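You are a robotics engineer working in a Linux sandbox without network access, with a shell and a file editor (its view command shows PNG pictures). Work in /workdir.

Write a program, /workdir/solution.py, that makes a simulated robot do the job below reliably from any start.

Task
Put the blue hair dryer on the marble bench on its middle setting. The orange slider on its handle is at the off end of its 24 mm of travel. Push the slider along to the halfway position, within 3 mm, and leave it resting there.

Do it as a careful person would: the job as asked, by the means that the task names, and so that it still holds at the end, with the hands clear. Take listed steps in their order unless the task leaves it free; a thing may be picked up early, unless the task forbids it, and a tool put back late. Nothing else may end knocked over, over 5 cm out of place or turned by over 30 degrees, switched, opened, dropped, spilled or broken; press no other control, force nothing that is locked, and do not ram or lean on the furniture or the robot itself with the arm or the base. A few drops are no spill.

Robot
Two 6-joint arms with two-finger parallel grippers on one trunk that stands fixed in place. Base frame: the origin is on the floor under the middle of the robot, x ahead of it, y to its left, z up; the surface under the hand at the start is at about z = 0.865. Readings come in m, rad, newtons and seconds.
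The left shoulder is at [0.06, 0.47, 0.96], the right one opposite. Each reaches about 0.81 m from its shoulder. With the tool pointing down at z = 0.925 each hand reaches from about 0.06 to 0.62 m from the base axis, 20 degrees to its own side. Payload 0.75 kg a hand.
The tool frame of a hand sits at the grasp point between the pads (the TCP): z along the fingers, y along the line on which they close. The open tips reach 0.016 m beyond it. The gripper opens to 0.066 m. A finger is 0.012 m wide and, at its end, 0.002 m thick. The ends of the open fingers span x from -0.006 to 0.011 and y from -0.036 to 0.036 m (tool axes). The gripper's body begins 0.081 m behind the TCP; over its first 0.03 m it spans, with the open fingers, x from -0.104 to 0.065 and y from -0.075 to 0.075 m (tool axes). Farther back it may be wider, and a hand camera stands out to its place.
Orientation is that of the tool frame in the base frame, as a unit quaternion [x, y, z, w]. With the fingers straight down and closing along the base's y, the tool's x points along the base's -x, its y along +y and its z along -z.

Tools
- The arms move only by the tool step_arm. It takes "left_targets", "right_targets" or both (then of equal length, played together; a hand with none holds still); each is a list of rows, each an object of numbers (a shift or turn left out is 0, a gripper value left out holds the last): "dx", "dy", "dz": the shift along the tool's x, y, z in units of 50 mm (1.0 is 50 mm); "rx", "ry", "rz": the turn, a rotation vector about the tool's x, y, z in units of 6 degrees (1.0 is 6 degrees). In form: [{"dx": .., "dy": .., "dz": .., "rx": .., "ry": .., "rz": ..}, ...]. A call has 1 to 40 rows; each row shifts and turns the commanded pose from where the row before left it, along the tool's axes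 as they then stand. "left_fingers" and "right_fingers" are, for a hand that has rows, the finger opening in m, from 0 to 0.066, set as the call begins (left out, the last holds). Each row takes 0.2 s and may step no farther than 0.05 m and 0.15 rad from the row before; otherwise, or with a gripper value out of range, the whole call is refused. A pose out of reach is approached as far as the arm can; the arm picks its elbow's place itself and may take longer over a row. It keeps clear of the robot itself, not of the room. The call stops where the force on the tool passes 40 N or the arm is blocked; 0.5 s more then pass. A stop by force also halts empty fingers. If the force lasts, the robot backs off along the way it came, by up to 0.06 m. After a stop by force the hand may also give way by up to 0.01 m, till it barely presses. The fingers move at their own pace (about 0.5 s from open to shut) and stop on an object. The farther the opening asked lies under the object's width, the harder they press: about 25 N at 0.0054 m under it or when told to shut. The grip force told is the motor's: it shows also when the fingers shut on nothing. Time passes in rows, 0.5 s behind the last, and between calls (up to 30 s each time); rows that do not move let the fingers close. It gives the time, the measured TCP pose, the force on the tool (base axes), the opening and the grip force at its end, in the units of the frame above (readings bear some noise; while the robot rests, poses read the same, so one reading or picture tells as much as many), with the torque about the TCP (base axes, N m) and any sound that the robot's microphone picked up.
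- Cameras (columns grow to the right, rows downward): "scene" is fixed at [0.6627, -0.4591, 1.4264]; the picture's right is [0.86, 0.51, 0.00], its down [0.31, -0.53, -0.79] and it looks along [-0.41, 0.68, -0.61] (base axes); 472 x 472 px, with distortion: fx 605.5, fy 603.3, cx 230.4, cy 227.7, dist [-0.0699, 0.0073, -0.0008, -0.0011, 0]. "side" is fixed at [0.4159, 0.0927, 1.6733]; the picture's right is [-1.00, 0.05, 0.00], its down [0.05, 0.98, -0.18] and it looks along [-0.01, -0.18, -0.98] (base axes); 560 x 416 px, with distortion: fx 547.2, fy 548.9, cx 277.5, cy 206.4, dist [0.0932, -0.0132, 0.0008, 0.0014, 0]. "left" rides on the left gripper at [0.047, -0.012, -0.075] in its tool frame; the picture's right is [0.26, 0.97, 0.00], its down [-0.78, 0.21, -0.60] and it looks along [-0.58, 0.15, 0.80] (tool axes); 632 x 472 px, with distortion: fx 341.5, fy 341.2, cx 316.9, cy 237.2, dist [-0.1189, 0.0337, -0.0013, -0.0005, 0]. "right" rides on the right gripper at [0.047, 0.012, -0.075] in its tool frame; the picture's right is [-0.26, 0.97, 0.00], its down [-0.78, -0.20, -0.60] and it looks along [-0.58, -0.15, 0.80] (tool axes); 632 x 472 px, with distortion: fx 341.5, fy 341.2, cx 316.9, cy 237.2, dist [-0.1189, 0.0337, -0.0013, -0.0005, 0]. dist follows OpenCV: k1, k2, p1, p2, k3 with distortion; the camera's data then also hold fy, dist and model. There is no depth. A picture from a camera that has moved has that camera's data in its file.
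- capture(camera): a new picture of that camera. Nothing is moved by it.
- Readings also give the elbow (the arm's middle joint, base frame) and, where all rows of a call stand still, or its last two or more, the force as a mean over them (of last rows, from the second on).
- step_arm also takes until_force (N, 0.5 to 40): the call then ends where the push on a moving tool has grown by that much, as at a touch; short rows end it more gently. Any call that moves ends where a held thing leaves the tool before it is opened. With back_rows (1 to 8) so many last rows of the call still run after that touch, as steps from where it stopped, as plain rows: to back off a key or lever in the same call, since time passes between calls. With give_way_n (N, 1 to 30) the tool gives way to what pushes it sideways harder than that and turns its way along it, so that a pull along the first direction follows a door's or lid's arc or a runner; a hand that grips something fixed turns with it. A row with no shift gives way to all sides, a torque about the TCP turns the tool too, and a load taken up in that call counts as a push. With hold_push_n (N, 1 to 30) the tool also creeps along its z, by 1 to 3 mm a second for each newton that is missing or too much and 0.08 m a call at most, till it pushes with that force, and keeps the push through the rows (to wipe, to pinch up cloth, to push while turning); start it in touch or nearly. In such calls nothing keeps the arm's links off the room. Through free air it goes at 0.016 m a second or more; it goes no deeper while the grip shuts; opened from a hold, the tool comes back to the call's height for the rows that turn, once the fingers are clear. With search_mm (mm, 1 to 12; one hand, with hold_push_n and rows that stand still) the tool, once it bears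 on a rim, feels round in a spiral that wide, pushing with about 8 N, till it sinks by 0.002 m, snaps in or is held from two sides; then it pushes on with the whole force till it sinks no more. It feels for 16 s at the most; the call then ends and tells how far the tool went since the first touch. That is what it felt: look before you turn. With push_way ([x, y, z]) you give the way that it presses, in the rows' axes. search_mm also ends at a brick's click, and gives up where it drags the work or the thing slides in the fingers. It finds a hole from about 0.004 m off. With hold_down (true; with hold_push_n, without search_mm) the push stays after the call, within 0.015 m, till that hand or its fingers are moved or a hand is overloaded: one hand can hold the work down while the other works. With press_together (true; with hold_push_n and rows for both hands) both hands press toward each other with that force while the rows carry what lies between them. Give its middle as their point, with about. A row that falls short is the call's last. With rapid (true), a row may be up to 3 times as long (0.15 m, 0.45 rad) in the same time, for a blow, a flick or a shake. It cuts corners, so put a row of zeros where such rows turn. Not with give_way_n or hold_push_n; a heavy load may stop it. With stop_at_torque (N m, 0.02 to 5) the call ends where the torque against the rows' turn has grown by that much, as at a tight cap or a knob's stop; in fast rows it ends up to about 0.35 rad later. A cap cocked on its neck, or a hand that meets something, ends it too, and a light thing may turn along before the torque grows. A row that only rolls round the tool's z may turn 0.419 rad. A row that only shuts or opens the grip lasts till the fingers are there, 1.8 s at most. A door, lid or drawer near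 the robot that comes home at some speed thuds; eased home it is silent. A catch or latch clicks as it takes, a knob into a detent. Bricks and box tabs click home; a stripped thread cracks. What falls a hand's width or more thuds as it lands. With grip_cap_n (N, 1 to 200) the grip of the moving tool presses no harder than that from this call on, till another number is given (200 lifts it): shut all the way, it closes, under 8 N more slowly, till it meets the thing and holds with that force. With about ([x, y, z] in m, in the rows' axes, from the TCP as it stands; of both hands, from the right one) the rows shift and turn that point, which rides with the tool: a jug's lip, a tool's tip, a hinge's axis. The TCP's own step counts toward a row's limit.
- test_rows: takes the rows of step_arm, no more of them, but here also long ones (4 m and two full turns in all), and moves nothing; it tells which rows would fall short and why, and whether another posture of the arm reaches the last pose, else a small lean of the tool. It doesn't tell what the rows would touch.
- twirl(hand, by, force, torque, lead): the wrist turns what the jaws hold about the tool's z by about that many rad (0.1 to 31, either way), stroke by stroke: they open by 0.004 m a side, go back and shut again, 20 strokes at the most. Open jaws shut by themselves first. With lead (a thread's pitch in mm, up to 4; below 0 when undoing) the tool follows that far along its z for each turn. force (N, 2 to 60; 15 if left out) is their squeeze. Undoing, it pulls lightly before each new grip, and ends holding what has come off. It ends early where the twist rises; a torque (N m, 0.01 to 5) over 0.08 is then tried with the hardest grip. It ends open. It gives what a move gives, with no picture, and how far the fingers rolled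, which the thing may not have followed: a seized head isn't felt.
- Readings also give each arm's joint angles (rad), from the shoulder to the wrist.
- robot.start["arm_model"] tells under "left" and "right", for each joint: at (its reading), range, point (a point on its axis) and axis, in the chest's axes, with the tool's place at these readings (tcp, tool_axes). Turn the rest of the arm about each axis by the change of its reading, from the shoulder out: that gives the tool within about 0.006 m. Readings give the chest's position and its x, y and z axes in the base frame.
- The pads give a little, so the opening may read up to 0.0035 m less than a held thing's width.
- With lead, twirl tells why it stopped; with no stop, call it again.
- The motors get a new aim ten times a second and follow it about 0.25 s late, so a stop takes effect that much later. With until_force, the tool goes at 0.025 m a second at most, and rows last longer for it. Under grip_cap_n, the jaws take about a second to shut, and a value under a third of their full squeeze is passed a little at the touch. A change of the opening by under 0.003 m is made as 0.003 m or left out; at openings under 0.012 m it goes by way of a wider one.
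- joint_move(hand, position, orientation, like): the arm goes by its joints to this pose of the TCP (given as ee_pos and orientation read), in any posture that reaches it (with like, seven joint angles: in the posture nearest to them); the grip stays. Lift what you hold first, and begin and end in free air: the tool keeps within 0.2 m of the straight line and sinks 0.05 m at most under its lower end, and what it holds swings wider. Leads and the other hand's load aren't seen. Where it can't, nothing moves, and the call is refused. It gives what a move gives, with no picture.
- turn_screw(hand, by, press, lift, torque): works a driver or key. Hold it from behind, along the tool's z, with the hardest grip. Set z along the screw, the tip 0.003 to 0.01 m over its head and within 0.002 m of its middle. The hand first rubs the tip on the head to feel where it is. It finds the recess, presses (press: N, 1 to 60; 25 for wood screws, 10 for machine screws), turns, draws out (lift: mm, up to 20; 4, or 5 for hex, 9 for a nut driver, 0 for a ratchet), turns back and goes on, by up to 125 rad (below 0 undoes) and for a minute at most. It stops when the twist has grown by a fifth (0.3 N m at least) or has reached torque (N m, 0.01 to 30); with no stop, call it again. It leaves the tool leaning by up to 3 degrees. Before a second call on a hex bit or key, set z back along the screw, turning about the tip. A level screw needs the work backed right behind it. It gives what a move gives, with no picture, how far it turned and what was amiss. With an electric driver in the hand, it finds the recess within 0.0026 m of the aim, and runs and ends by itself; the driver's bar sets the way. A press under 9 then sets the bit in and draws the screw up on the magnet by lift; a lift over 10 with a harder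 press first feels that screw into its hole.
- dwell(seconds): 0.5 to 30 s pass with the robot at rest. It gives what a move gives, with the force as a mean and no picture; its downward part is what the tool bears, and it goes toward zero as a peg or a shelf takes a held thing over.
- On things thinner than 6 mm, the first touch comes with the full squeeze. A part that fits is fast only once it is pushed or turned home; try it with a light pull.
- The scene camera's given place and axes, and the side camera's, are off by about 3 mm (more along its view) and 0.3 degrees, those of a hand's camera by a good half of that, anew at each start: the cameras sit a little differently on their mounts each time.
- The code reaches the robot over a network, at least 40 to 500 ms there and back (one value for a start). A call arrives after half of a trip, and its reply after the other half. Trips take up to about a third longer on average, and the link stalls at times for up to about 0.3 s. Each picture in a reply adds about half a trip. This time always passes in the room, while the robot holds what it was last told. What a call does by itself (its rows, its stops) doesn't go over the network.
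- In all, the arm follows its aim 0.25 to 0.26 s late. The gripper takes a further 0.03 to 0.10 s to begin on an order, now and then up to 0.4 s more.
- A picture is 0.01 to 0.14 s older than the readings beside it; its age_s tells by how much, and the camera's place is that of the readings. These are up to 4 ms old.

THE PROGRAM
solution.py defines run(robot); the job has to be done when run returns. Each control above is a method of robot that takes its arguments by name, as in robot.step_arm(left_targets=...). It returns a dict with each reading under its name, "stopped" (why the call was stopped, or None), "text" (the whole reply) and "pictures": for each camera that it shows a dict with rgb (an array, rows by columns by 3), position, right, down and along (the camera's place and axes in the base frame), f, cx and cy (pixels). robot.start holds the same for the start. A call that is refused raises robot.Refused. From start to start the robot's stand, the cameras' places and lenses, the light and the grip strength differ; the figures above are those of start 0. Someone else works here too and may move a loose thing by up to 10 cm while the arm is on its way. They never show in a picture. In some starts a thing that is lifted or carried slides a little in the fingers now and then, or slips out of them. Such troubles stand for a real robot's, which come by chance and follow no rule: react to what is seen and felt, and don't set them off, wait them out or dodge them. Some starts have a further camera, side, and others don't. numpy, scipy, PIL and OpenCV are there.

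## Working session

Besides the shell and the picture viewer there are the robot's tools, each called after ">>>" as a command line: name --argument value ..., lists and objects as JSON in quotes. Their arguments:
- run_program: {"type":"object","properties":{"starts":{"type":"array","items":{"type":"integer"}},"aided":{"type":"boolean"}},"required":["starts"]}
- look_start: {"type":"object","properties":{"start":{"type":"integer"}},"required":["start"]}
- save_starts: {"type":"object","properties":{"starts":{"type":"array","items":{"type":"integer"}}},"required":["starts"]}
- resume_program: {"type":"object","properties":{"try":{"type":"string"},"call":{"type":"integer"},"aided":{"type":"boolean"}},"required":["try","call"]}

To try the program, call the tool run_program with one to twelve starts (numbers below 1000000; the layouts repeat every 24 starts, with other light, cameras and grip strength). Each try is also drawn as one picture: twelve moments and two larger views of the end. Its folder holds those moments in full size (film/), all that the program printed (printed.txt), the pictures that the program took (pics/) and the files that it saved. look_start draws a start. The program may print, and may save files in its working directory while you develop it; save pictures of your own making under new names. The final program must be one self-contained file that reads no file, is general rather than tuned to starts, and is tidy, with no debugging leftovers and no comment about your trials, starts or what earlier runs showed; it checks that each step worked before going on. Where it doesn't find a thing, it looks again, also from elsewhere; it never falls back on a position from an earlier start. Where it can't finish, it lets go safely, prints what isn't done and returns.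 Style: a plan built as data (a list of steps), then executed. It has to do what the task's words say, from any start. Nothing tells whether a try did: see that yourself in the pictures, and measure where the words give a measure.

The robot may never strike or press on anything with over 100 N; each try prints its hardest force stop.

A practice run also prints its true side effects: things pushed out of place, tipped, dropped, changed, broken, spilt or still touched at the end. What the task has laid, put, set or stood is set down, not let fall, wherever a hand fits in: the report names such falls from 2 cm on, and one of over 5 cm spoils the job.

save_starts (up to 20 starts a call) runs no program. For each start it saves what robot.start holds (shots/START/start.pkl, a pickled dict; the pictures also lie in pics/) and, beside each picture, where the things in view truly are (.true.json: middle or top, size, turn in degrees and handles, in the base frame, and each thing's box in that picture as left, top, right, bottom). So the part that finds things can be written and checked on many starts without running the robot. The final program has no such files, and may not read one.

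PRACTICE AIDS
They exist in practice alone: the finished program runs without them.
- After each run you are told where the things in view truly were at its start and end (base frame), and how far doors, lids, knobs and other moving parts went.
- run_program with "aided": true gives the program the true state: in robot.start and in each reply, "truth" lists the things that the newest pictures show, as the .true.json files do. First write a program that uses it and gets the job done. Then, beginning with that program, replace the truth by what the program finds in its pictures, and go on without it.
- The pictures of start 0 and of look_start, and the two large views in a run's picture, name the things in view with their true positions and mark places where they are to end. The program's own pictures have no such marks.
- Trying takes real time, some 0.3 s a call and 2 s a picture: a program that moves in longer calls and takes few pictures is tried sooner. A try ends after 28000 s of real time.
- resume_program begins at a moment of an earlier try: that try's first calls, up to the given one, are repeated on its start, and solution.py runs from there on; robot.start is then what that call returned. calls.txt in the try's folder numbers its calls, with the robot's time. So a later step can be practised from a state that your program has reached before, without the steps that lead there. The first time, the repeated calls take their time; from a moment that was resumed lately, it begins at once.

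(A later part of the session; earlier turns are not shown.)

```bash
cd /workdir; wc -l dev/main.py; cat dev/main.py
```

```text
537 dev/main.py
"""Put the blue hair dryer on its middle setting.

One hand takes the orange slider by its sides, bears down so that the loose dryer stays where it lies, and
pushes the slider along in small steps. The hand's camera reads the slider against two marks that are fixed on
the handle, the lamp and the cool button, so the reading depends neither on the soft arm nor on where the dryer is.
Lengths are in metres, angles in radians.
"""
from collections import namedtuple

import cv2
import numpy as np
from scipy import ndimage
from scipy.spatial.transform import Rotation

UP = np.array([0.0, 0.0, 1.0])

# The dryer. Places along the handle count from the slider's off place toward the barrel.
HANDLE_TOP = 0.865 + 0.057
BUTTON_AT, LAMP_AT = 0.051, -0.0237
SLIDER_MID, BUTTON_MID, LAMP_MID = 0.004, 0.002, 0.0005     # heights over the handle's top
SLIDER_LENGTH, SLIDER_WIDTH = 0.016, 0.018
BUTTON_RADIUS, LAMP_RADIUS = 0.008, 0.003
HALFWAY = 0.012
PUSH_TOLERANCE, REST_TOLERANCE = 0.001, 0.002

# The hand. A pad's end has an upper corner, which the hand's camera sees, and a lower one, which leads.
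PAD_CORNER = np.array([0.0085, 0.0, 0.016])
PAD_END = np.array([0.0097, 0.0, 0.0])
WIDE, AJAR = 0.066, 0.05
TILTS = np.radians([50, 54, 58])        # a flatter hand reaches farther but hangs nearer to the bench
EASY_REACH = 0.57                       # from the shoulder to the wrist

# Places of a hand in free air, with y toward its own side.
PARKED = (0.27, 0.30, 1.09)
READY = (0.38, 0.10, 1.07)
LOOKOUTS = [(0.42, 0.05, 1.10), (0.33, 0.05, 1.10), (0.40, 0.20, 1.10)]

# Places of the pads' leading corners as (ahead of, above) the slider's middle. They come in on a slant, so that
# no joint has to turn back against its friction.
HOVER = (-0.038, 0.062)
GLIDE = [(-0.032, 0.028), (-0.016, 0.015), (-0.006, 0.005)]
GRIP = (0.002, 0.0003)

PRESSES = [0.035, 0.050, 0.065]         # how far the soft arm is told to go below the gripped slider
CREEP = 0.2                             # the share of that by which the yielding wrist sends the fingers ahead
ATTEMPTS = 5

Guess = namedtuple('Guess', 'score slider yaw')
Sight = namedtuple('Sight', 'slider yaw setting')


class Setback(Exception):
    """A step did not work out."""


# ---------------------------------------------------------------- seeing

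def heading(yaw):
    return np.array([np.cos(yaw), np.sin(yaw), 0.0])


def bearing(way):
    return np.arctan2(way[1], way[0])


def lens(pic):
    matrix = np.array([[pic['f'], 0, pic['cx']], [0, pic.get('fy', pic['f']), pic['cy']], [0, 0, 1.0]])
    axes = np.array([pic['right'], pic['down'], pic['along']], float)
    return matrix, np.array(pic.get('dist', np.zeros(5)), float), axes, np.array(pic['position'], float)


def ray(pic, pixel):
    matrix, dist, axes, _ = lens(pic)
    u, v = cv2.undistortPoints(np.array([[pixel]], float), matrix, dist)[0, 0]
    return np.array([u, v, 1.0]) @ axes


def at_height(eye, way, z):
    return eye + way * (z - eye[2]) / way[2]


def sample(pic, image, points):
    """The image's values where these points of the room appear; NaN outside the picture."""
    matrix, dist, axes, eye = lens(pic)
    cam = (points - eye) @ axes.T
    depth = np.maximum(cam[..., 2], 1e-6)
    u, v = np.clip(cam[..., 0] / depth, -3, 3), np.clip(cam[..., 1] / depth, -3, 3)
    r2 = u * u + v * v
    gain = 1 + r2 * (dist[0] + r2 * (dist[1] + r2 * dist[4]))
    col = matrix[0, 0] * (u * gain + 2 * dist[2] * u * v + dist[3] * (r2 + 2 * u * u)) + matrix[0, 2]
    row = matrix[1, 1] * (v * gain + dist[2] * (r2 + 2 * v * v) + 2 * dist[3] * u * v) + matrix[1, 2]
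    col[r2 > 1.8] = -9
    return ndimage.map_coordinates(image, [row, col], order=1, cval=np.nan)


def grid(origin, yaw, along, across):
    """Level points around an origin: rows run across the given heading, columns along it."""
    x, y = np.meshgrid(along, across)
    return origin + x[..., None] * heading(yaw) + y[..., None] * heading(yaw + np.pi / 2)


def tints(pic):
    """Log colour ratios red/blue, blue/green and red/green, with the camera's colour cast taken out."""
    log = np.log(cv2.GaussianBlur(pic['rgb'].astype('float32'), (0, 0), 0.7) + 4)
    maps = [log[..., a] - log[..., b] for a, b in ((0, 2), (2, 1), (0, 1))]
    grey = (log[..., 1] > np.median(log[..., 1])) & (abs(maps[0]) < 0.35)
    return [m - np.median(m[grey]) if grey.any() else m for m in maps]


def share(values):
    """The mean of what was in the picture; zero where too little was."""
    seen = np.isfinite(values)
    return float(values[seen].mean()) if seen.mean() > 0.25 else 0.0


def fit_handle(pic, blue, slider):
    """The heading in which a blue handle runs on from the slider to a blue barrel: (score, heading) or None."""
    origin = slider - 2 * SLIDER_MID * UP
    patches = [(np.r_[-0.044:-0.029:0.005, 0.018:0.07:0.005], np.linspace(-0.012, 0.012, 5)),     # handle
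               (np.r_[0.09:0.13:0.01], np.r_[-0.08:0.05:0.02]),                                     # barrel
               (np.r_[-0.12:-0.085:0.01], np.r_[-0.02:0.021:0.01])]                                 # bare bench
    yaws = np.radians(np.arange(-180, 180, 3.0))
    shares = np.array([[share(sample(pic, blue, grid(origin, yaw, *patch))) for patch in patches] for yaw in yaws])
    scores = shares @ [1, 0.3, -0.3]
    best = np.argmax(ndimage.gaussian_filter1d(scores, 1.5, mode='wrap'))
    return (scores[best], yaws[best]) if shares[best, 0] > 0.6 else None


def orange_patches(warm, violet, red):
    """(middle pixel, area, warmth) of each orange patch, without the glow that it throws on what is next to it."""
    labels, _ = ndimage.label(ndimage.binary_opening((warm > 0.15) & (red > 0.08), np.ones((2, 2))))
    for label, box in enumerate(ndimage.find_objects(labels), 1):
        patch = labels[box] == label
        if patch.sum() < 20:
            continue
        parts, _ = ndimage.label(patch & (warm[box] > 0.7 * np.percentile(warm[box][patch], 85)))
        core = parts == 1 + np.argmax(np.bincount(parts.ravel())[1:])
        warmth, yellowness = np.median(warm[box][core]), -np.median(violet[box][core])
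        if warmth > 0.3 and 0.25 < yellowness / warmth < 0.75:
            yield (np.argwhere(core).mean(0) + [box[0].start, box[1].start])[::-1], core.sum(), warmth


def find_slider(pic, top=HANDLE_TOP):
    """The orange block of the slider's size that sits best on a blue handle, in any camera's picture, or None."""
    warm, violet, red = tints(pic)
    blue = (warm < -0.25).astype('float32')
    eye = np.array(pic['position'], float)
    guesses = []
    for pixel, area, warmth in orange_patches(warm, violet, red):
        way = ray(pic, pixel)
        if way[2] > -0.15:
            continue
        middle = at_height(eye, way, top + SLIDER_MID)
        size = area * ((middle - eye) @ np.array(pic['along']) / pic['f']) ** 2 / np.linalg.norm(way)
        if 0.25 < size / (SLIDER_LENGTH * SLIDER_WIDTH) < 2.5 and 0.25 < middle[0] < 0.9 and abs(middle[1]) < 0.45:
            fit = fit_handle(pic, blue, middle)
            if fit is not None:
                guesses.append(Guess(fit[0] + 0.3 * min(warmth, 1.0), middle, fit[1]))
    return max(guesses, key=lambda guess: guess.score, default=None)


def find_spot(pic, image, origin, yaw, along, across, radius):
    """The middle of the round spot of this radius that stands out most on all sides in a level window, or None."""
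    pitch = radius / 20
    rim = radius * 1.25 + 0.002
    points = grid(origin, yaw, np.arange(along[0] - rim, along[1] + rim, pitch),
                  np.arange(-across - rim, across + rim, pitch))
    view = sample(pic, image, points)
    seen = np.isfinite(view)
    if seen.mean() < 0.5:
        return None
    view = np.where(seen, view, np.nanmedian(view)).astype('float32')
    half = int(rim / pitch)
    y, x = np.mgrid[-half:half + 1, -half:half + 1] * pitch
    inner, outer = np.hypot(x, y) < radius, (np.hypot(x, y) > radius * 1.25) & (np.hypot(x, y) < rim)
    sides = [outer & side for side in (x > abs(y), -x > abs(y), y > abs(x), -y > abs(x))]
    response = np.min([cv2.matchTemplate(view, (inner / inner.sum() - side / side.sum()).astype('float32'),
                                         cv2.TM_CCORR) for side in sides], axis=0)
    row, col = np.unravel_index(np.argmax(response), response.shape)
    if response[row, col] < 0.04:
        return None
    window = view[row:row + 2 * half + 1, col:col + 2 * half + 1]
    above = ndimage.binary_opening(view > (np.percentile(window[inner], 70) + np.median(window[outer])) / 2,
                                   iterations=2)
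    middle = points[row + half, col + half]
    for _ in range(3):
        parts = np.argwhere(above & (np.linalg.norm(points - middle, axis=-1) < 1.45 * radius))
        if len(parts) < 0.2 * inner.sum():
            return None
        # The outline bridges lettering and glints.
        outline = cv2.convexHull(parts[:, ::-1].astype('int32'))
        spot = cv2.fillConvexPoly(np.zeros(view.shape, 'uint8'), outline, 1) > 0
        middle = points[spot].mean(0)
    whole = seen[ndimage.binary_dilation(spot, iterations=2)].all()
    return middle if whole and 0.4 < spot.sum() / inner.sum() < 1.7 else None


def centre_slider(pic, warm, slider, yaw):
    """Halfway between the slider's two ends, measured along its middle, clear of the fingers; or None."""
    along = np.arange(-0.015, 0.015, 0.0001)
    profile = sample(pic, warm, grid(slider, yaw, along, np.linspace(-0.003, 0.003, 7))).mean(0)
    if not np.isfinite(profile).all():
        return None
    ends = along[profile > (np.median(profile[abs(along) < 0.005]) + profile.min()) / 2]
    if not len(ends) or not 0.8 < np.ptp(ends) / SLIDER_LENGTH < 1.6:
        return None
    return slider + (ends[0] + ends[-1]) / 2 * heading(yaw)


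def read_marks(pic, top):
    """Where the slider, the cool button and the lamp appear on the level of the slider's middle, or None."""
    guess = find_slider(pic, top)
    if guess is None:
        return None
    warm, violet, _ = tints(pic)
    button = find_spot(pic, violet, guess.slider, guess.yaw, (0.021, 0.062), 0.018, BUTTON_RADIUS)
    if button is None:
        return None
    yaw, gap = bearing(button - guess.slider), np.linalg.norm(button - guess.slider)
    lamp = find_spot(pic, -violet, guess.slider, yaw, (gap - 0.086, min(gap - 0.062, -0.0175)), 0.006, LAMP_RADIUS)
    if lamp is None:
        return None
    yaw = bearing(button - lamp)
    on_line = lamp + (guess.slider - lamp) @ heading(yaw) * heading(yaw)
    slider = centre_slider(pic, warm, on_line, yaw)
    if slider is None or np.linalg.norm(slider - guess.slider) > 0.005:
        return None
    return slider, button, lamp


def read_handle(pic, top=HANDLE_TOP):
    """A close look at the handle, or None. The gap from the lamp to the cool button gives the scale and the height."""
    marks = read_marks(pic, top)
    if marks is None:
        return None
    eye = np.array(pic['position'], float)
    for _ in range(4):
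        slider, button, lamp = (at_height(eye, mark - eye, top + height)
                                for mark, height in zip(marks, (SLIDER_MID, BUTTON_MID, LAMP_MID)))
        top = eye[2] - (eye[2] - top) * (BUTTON_AT - LAMP_AT) / np.linalg.norm((button - lamp)[:2])
    yaw = bearing(button - lamp)
    setting = (slider - lamp) @ heading(yaw) + LAMP_AT
    return Sight(slider, yaw, setting) if -0.003 < setting < 2 * HALFWAY + 0.003 else None


def find_pads(pic, place, axes, opening):
    """Where a hand's camera sees the middle between its open pads' upper corners, in the tool frame, or None."""
    pitch, half = 0.0001, 45
    light = np.log(pic['rgb'].mean(2) + 8)
    x, y = np.mgrid[-half:half + 1, -half:half + 1]
    finger = (y > 0) & (3 * x < -np.maximum(y - 15, 0))
    outline = cv2.GaussianBlur((~finger).astype('float32'), (0, 0), 2)
    span = np.arange(-0.012, 0.012, pitch)
    corners = []
    for side in (-1, 1):
        points = np.stack(np.broadcast_arrays(span[:, None], side * (opening / 2 + span), 0.0), -1) + PAD_CORNER
        view = np.nan_to_num(sample(pic, light, place + points @ axes.T)).astype('float32')
        _, likeness, _, (col, row) = cv2.minMaxLoc(cv2.matchTemplate(view, outline, cv2.TM_CCOEFF_NORMED))
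        if likeness < 0.92:
            return None
        corners.append(points[row + half, col + half])
    eye = axes.T @ (np.array(pic['position']) - place)
    return eye + (np.mean(corners, 0) - eye) * opening / (corners[1][1] - corners[0][1])


# ---------------------------------------------------------------- moving

def tool_axes(yaw, tilt, roll=np.pi):
    """The fingers lean from straight down toward a heading. Rolled by half a turn, the camera is on top."""
    lean = Rotation.from_euler('ZY', [yaw, -tilt]).as_matrix()
    return lean @ np.diag([-1.0, 1.0, -1.0]) @ Rotation.from_euler('z', roll).as_matrix()


def rows_between(start, goal, step):
    """Rows for step_arm that lead straight from one pose (place, axes) to another."""
    shift = goal[0] - start[0]
    turn = Rotation.from_matrix(start[1].T @ goal[1]).as_rotvec()
    count = int(max(1, np.ceil(np.linalg.norm(shift) / step), np.ceil(np.linalg.norm(turn) / 0.13)))
    rows = []
    for i in range(count):
        axes = start[1] @ Rotation.from_rotvec(turn * i / count).as_matrix()
        values = np.r_[axes.T @ shift / 0.05, np.degrees(turn) / 6] / count
        rows.append(dict(zip(('dx', 'dy', 'dz', 'rx', 'ry', 'rz'), values.tolist())))
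    return rows


class Arm:
    """One arm: its last readings, and the pose that it was last told, which it trails."""

    def __init__(self, robot, name):
        self.robot, self.name = robot, name
        self.side = 1 if name == 'left' else -1
        self.readings = robot.start
        self.told = self.pose()
        self.roll = 0.0
        self.pads = None
        if name in robot.start['pictures']:
            self.calibrate(robot.start['pictures'][name])
        model = robot.start['arm_model'][name]
        self.shoulder = np.add(robot.start['chest position'], model['point'][1])
        self.wrist = np.array(model['tool_axes']) @ np.subtract(model['point'][5], model['tcp'])

    def read(self, what):
        return self.readings[f'{self.name}_{what}']

    def pose(self):
        return np.array(self.read('ee_pos')), Rotation.from_quat(self.read('orientation')).as_matrix()

    def picture(self):
        return self.robot.capture(camera=self.name)['pictures'][self.name]

    def calibrate(self, pic):
        self.pads = find_pads(pic, *self.pose(), self.read('grip_width'))

    def tip_in_tool(self):
        return (PAD_CORNER if self.pads is None else self.pads) - PAD_END

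    def tip(self):
        """The middle between the pads' leading corners, as this hand's camera would place it."""
        place, axes = self.pose()
        return place + axes @ self.tip_in_tool()

    def stretch(self, tip, axes):
        return np.linalg.norm(tip + axes @ (self.wrist - self.tip_in_tool()) - self.shoulder)

    def move(self, place=None, axes=None, step=0.03, fingers=None, wait=0):
        goal = (self.told[0] if place is None else place, self.told[1] if axes is None else axes)
        orders = {f'{self.name}_targets': rows_between(self.told, goal, step) + [{'dx': 0.0}] * wait}
        if fingers is not None:
            orders[f'{self.name}_fingers'] = fingers
        self.readings = self.robot.step_arm(**orders)
        self.told = goal
        trouble = self.readings['stopped'] or ('out of reach' in self.readings['text'] and 'out of reach')
        if trouble:
            self.told = self.pose()
            raise Setback(f'the {self.name} arm fell short ({trouble})')

    def shift(self, by, **how):
        self.move(self.told[0] + by, **how)

    def go(self, spot, tilt, **how):
        self.move(np.multiply(spot, [1, self.side, 1]), tool_axes(0.0, tilt, self.roll), **how)

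    def park(self):
        self.go(PARKED, 0.0, step=0.04, fingers=WIDE)

    def get_ready(self):
        """Go in front of the trunk and roll the camera on top, the way round that the wrist has room for."""
        for roll in ([self.roll] if self.roll else self.side * np.array([0, np.pi / 2, np.pi])):
            self.roll = roll
            self.go(READY, np.radians(30), fingers=WIDE)


# ---------------------------------------------------------------- the job

class Job:
    """What is known so far, and the steps of the plan."""

    def __init__(self, robot):
        self.robot = robot
        self.arms = [Arm(robot, 'right'), Arm(robot, 'left')]
        self.arm = None             # the working arm
        self.sight = None           # where the slider was last seen
        self.tilt = TILTS[0]
        self.near = False           # whether the fingers are down at the handle
        self.slack = None           # while gripping: how far the unloaded hand trails what it is told
        self.press = 0              # which of PRESSES is in use
        self.done = False           # whether the slider was seen to rest at halfway, untouched

    def employ(self, arm):
        """Make room for this arm and get it ready."""
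        other, = (a for a in self.arms if a is not arm)
        if arm is not self.arm:
            other.park()
            self.arm = arm
        arm.get_ready()
        if arm.pads is None:
            arm.calibrate(arm.picture())

    def pictures(self):
        """Views of the bench, the cheapest first: the fixed cameras, again with the arms aside, then the hands."""
        fixed = [name for name in ('side', 'scene') if name in self.robot.start['pictures']]
        yield from (self.robot.capture(camera=name)['pictures'][name] for name in fixed)
        for arm in self.arms:
            arm.park()
        self.arm = None
        yield from (self.robot.capture(camera=name)['pictures'][name] for name in fixed)
        for arm in self.arms:
            self.employ(arm)
            for spot in LOOKOUTS:
                arm.go(spot, TILTS[0])
                yield arm.picture()

    def spot(self, ahead, above):
        return self.sight.slider + ahead * heading(self.sight.yaw) + above * UP

    def look(self, leeway):
        """Read the handle anew with the working hand's camera; it has to be about where it was."""
        sight = read_handle(self.arm.picture(), self.sight.slider[2] - SLIDER_MID)
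        if sight is None:
            raise Setback('the handle is not in clear view')
        if np.linalg.norm(sight.slider - self.sight.slider) > leeway:
            raise Setback('the handle is not where it was')
        self.sight = sight

    def steer(self, ahead, above):
        axes = tool_axes(self.sight.yaw, self.tilt)
        turning = (axes - self.arm.told[1]) @ self.arm.tip_in_tool()
        self.arm.shift(self.spot(ahead, above) - self.arm.tip() - turning, axes=axes, step=0.008, wait=1)

    def find_dryer(self):
        guess = next(filter(None, map(find_slider, self.pictures())), None)
        if guess is None:
            raise Setback('no camera shows an orange slider on a blue handle')
        self.sight = Sight(guess.slider, guess.yaw, None)

    def hover(self):
        def stretch(arm, tilt):
            return arm.stretch(self.sight.slider, tool_axes(self.sight.yaw, tilt))

        self.employ(min(self.arms, key=lambda arm: stretch(arm, TILTS[0])))
        self.tilt = next((tilt for tilt in TILTS if stretch(self.arm, tilt) < EASY_REACH), TILTS[-1])
        axes = tool_axes(self.sight.yaw, self.tilt)
        self.arm.move(self.spot(*HOVER) - axes @ self.arm.tip_in_tool(), axes, fingers=AJAR, wait=1)
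        self.look(0.045)
        self.done = abs(self.sight.setting - HALFWAY) < REST_TOLERANCE

    def straddle(self):
        self.near = True
        for ahead, above in GLIDE + [GRIP]:
            self.steer(ahead, above)
            self.look(0.015)
        for _ in range(4):
            miss = self.arm.tip() - self.spot(*GRIP)
            if np.linalg.norm(miss[:2]) > 0.006 or miss[2] < -0.0015:
                break
            if miss[2] < 0.0012:
                return
            self.arm.shift(miss[2] * (0.6 * heading(self.sight.yaw) - UP), wait=1)
            self.look(0.015)
        raise Setback('the fingers do not settle beside the slider')

    def check_grip(self):
        if abs(self.arm.read('grip_width') - SLIDER_WIDTH) > 0.005:
            raise Setback('the slider is not between the fingers')

    def grip(self):
        self.slack = self.arm.told[0] - self.arm.pose()[0]
        self.arm.move(fingers=0.0, wait=4)
        self.check_grip()

    def bear_down(self):
        deeper = self.arm.told[0][2] - (self.arm.pose()[0][2] + self.slack[2] - PRESSES[self.press])
        self.arm.shift(-deeper * (UP + CREEP * heading(self.sight.yaw)), step=0.005, wait=1)
        self.check_grip()
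        self.look(0.015)

    def push(self):
        """Step toward halfway. Where the whole dryer comes along instead, bear down harder."""
        def dryer():
            return self.spot(-self.sight.setting, 0.0)

        lay = dryer()
        for _ in range(30):
            left = HALFWAY - self.sight.setting
            if abs(left) < PUSH_TOLERANCE:
                return
            if np.linalg.norm((dryer() - lay)[:2]) > 0.006:
                if self.press == len(PRESSES) - 1:
                    raise Setback('the dryer slides on the bench')
                self.press += 1
                self.bear_down()
                lay = dryer()
                continue
            self.arm.shift(np.sign(left) * np.clip(abs(left) / 2, 0.001, 0.0025) * heading(self.sight.yaw))
            self.check_grip()
            self.look(0.012)
        raise Setback('the slider does not give')

    def let_go(self):
        """Take the load off first, so that the hand does not spring when it opens; then rise."""
        if self.slack is not None:
            slack, self.slack = self.slack, None
            self.arm.move(self.arm.pose()[0] + slack + 0.008 * UP, step=0.005, wait=1)
        if self.near:
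            self.arm.move(fingers=WIDE, wait=4)
            if self.arm.read('grip_width') < AJAR:
                raise Setback('the fingers do not open')
            self.arm.shift(0.085 * UP - 0.015 * heading(self.sight.yaw), step=0.012, wait=2)
            self.near = False

    def check_setting(self):
        self.look(0.03)
        self.done = abs(self.sight.setting - HALFWAY) < REST_TOLERANCE
        if not self.done:
            raise Setback(f'the slider rests at {self.sight.setting * 1000:.1f} mm')

    def withdraw(self):
        """Get the working hand clear from wherever it is."""
        for _ in range(3):
            try:
                self.let_go()
                if self.arm is not None:
                    self.arm.get_ready()
                return
            except (Setback, self.robot.Refused) as trouble:
                print(f'While withdrawing: {trouble}.')


PLAN = [
    ('find the dryer', Job.find_dryer),
    ('bring a hand over its handle', Job.hover),
    ('lower the fingers beside the slider', Job.straddle),
    ('grip the slider', Job.grip),
    ('hold the dryer down', Job.bear_down),
    ('push the slider to halfway', Job.push),
    ('let go', Job.let_go),
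    ('see the slider rest at halfway', Job.check_setting),
]


def run(robot):
    job = Job(robot)
    for _ in range(ATTEMPTS):
        for name, step in PLAN:
            try:
                step(job)
            except (Setback, robot.Refused) as trouble:
                print(f'Could not {name}: {trouble}.')
                break
            if job.done:
                break
        job.withdraw()
        if job.done:
            print(f'The slider rests at {job.sight.setting * 1000:.1f} mm of its 24 mm: the middle setting.')
            return
    print('Not done: the slider was not seen to rest at the middle setting.')
```

```bash
cd /workdir; cat dev/tail.py; cat dev/sum.py; ls runs
```

```text
# ---- development logging
import pickle, builtins
_run = run
_rh = read_handle
class _Proxy:
    def __init__(s, robot):
        s._r = robot; s.start = robot.start; s.Refused = robot.Refused; s.log = [('start', {}, robot.start)]
        s.out = open('out.txt', 'w'); s.job = None; s.T = {}
    def P(s, *a, **k): builtins.print(*a, file=s.out, flush=True, **k)
    def __getattr__(s, name):
        def call(**kw):
            r = getattr(s._r, name)(**kw); s.log.append((name, kw, r))
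            s.T.update({t['name']: t for t in r.get('truth') or []})
            if name == 'step_arm':
                h = 'left' if 'left_targets' in kw else 'right'
                s.P('\n%.0f %s' % (r['time_s'], h[0]), np.round(np.array(r[h + '_ee_pos']) * 1e3, 1), 'F', np.round(r[h + '_ft_force']).astype(int), 'w%.1f' % (r[h + '_grip_width'] * 1e3), r.get('heard', ''), r['stopped'] or '', end=' ')
                if 'hair dryer switch' in s.T and 'hair dryer' in s.T:
                    s.P('TRUE %.1f' % (s.T['hair dryer switch']['now'] * 1e3), s.T['hair dryer']['centre'][:2], s.T['hair dryer']['yaw'], end=' ')
            return r
        return call
def run(robot):
    global read_handle
    np.set_printoptions(suppress=True, linewidth=200)
    px = _Proxy(robot); init = Job.__init__
    def ini(self, r): init(self, r); px.job = self; px.P('pads', [None if a.pads is None else np.round(a.pads * 1e3, 1) for a in self.arms])
    Job.__init__ = ini
    def rh(pic, top=HANDLE_TOP):
        s = _rh(pic, top); a = px.job.arm
        px.P('| err', np.round((a.pose()[0] - a.told[0]) * 1e3, 1), *(('NONE',) if s is None else ('rel', np.round((a.tip() - s.slider) * 1e3, 1), 'see %.1f yaw %.1f' % (s.setting * 1e3, np.degrees(s.yaw)))), end=' ')
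        px.log.append(('sight', {'top': top, 'tip': a.tip(), 'told': a.told, 'pose': a.pose(), 'press': px.job.press, 'grip': px.job.slack is not None, 'hand': a.name}, s))
        return s
    read_handle = rh
    try: _run(px)
    finally:
        read_handle = _rh; Job.__init__ = init
        pickle.dump([(a, b, tuple(c) if isinstance(c, Sight) else c) for a, b, c in px.log], open('log.pkl', 'wb'))
import sys,glob,pickle,numpy as np
np.set_printoptions(precision=1,suppress=True,linewidth=200)
for d in [r for a in sys.argv[1:] for r in sorted(glob.glob(f'/workdir/runs/{a}*'),key=lambda r:int(r.split('start')[-1]))]:
    L=pickle.load(open(d+'/log.pkl','rb'));S=[(k,r) for n,k,r in L if n=='sight']
    G=[i for i,(k,r) in enumerate(S) if k['grip']]
    T=[{t['name']:t for t in r['truth']} for n,k,r in L if isinstance(r,dict) and r.get('truth')]
    D=[np.array(t['hair dryer']['centre'][:2]) for t in T if 'hair dryer' in t]
    F=max(np.linalg.norm(r[h+'_ft_force']) for n,k,r in L if n=='step_arm' for h in('left','right'))
    rel=lambda i:None if S[i][1] is None else (S[i][0]['tip']-S[i][1][0])*1e3
    print(d.split('/')[-1],''.join(sorted({k['hand'][0] for k,r in S})),'pre',G and G[0],G and rel(G[0]-1),'last',G and rel(G[-1]),'n',len(G),'press',S[-1][0]['press'],'set0 %.1f'%(S[G[0]][1][2]*1e3) if G and S[G[0]][1] else '','none',sum(r is None for k,r in S),'Fmax %.0f'%F,'grip %.0f'%max(r[h+'_gripper_force'] for n,k,r in L if n=='step_arm' for h in('left','right')),'dryer',(D[-1]-D[0])*1e3 if D else '','side' if 'side' in L[0][2]['pictures'] else 'NOSIDE')
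003_start0
004_start0
004_start1
004_start2
005_start0
006_start0
006_start1
006_start2
006_start3
006_start4
006_start5
007_start0
007_start2
008_start0
008_start2
009_start0
009_start1
009_start2
010_start11
010_start2
010_start3
010_start4
010_start5
010_start6
010_start7
010_start8
```

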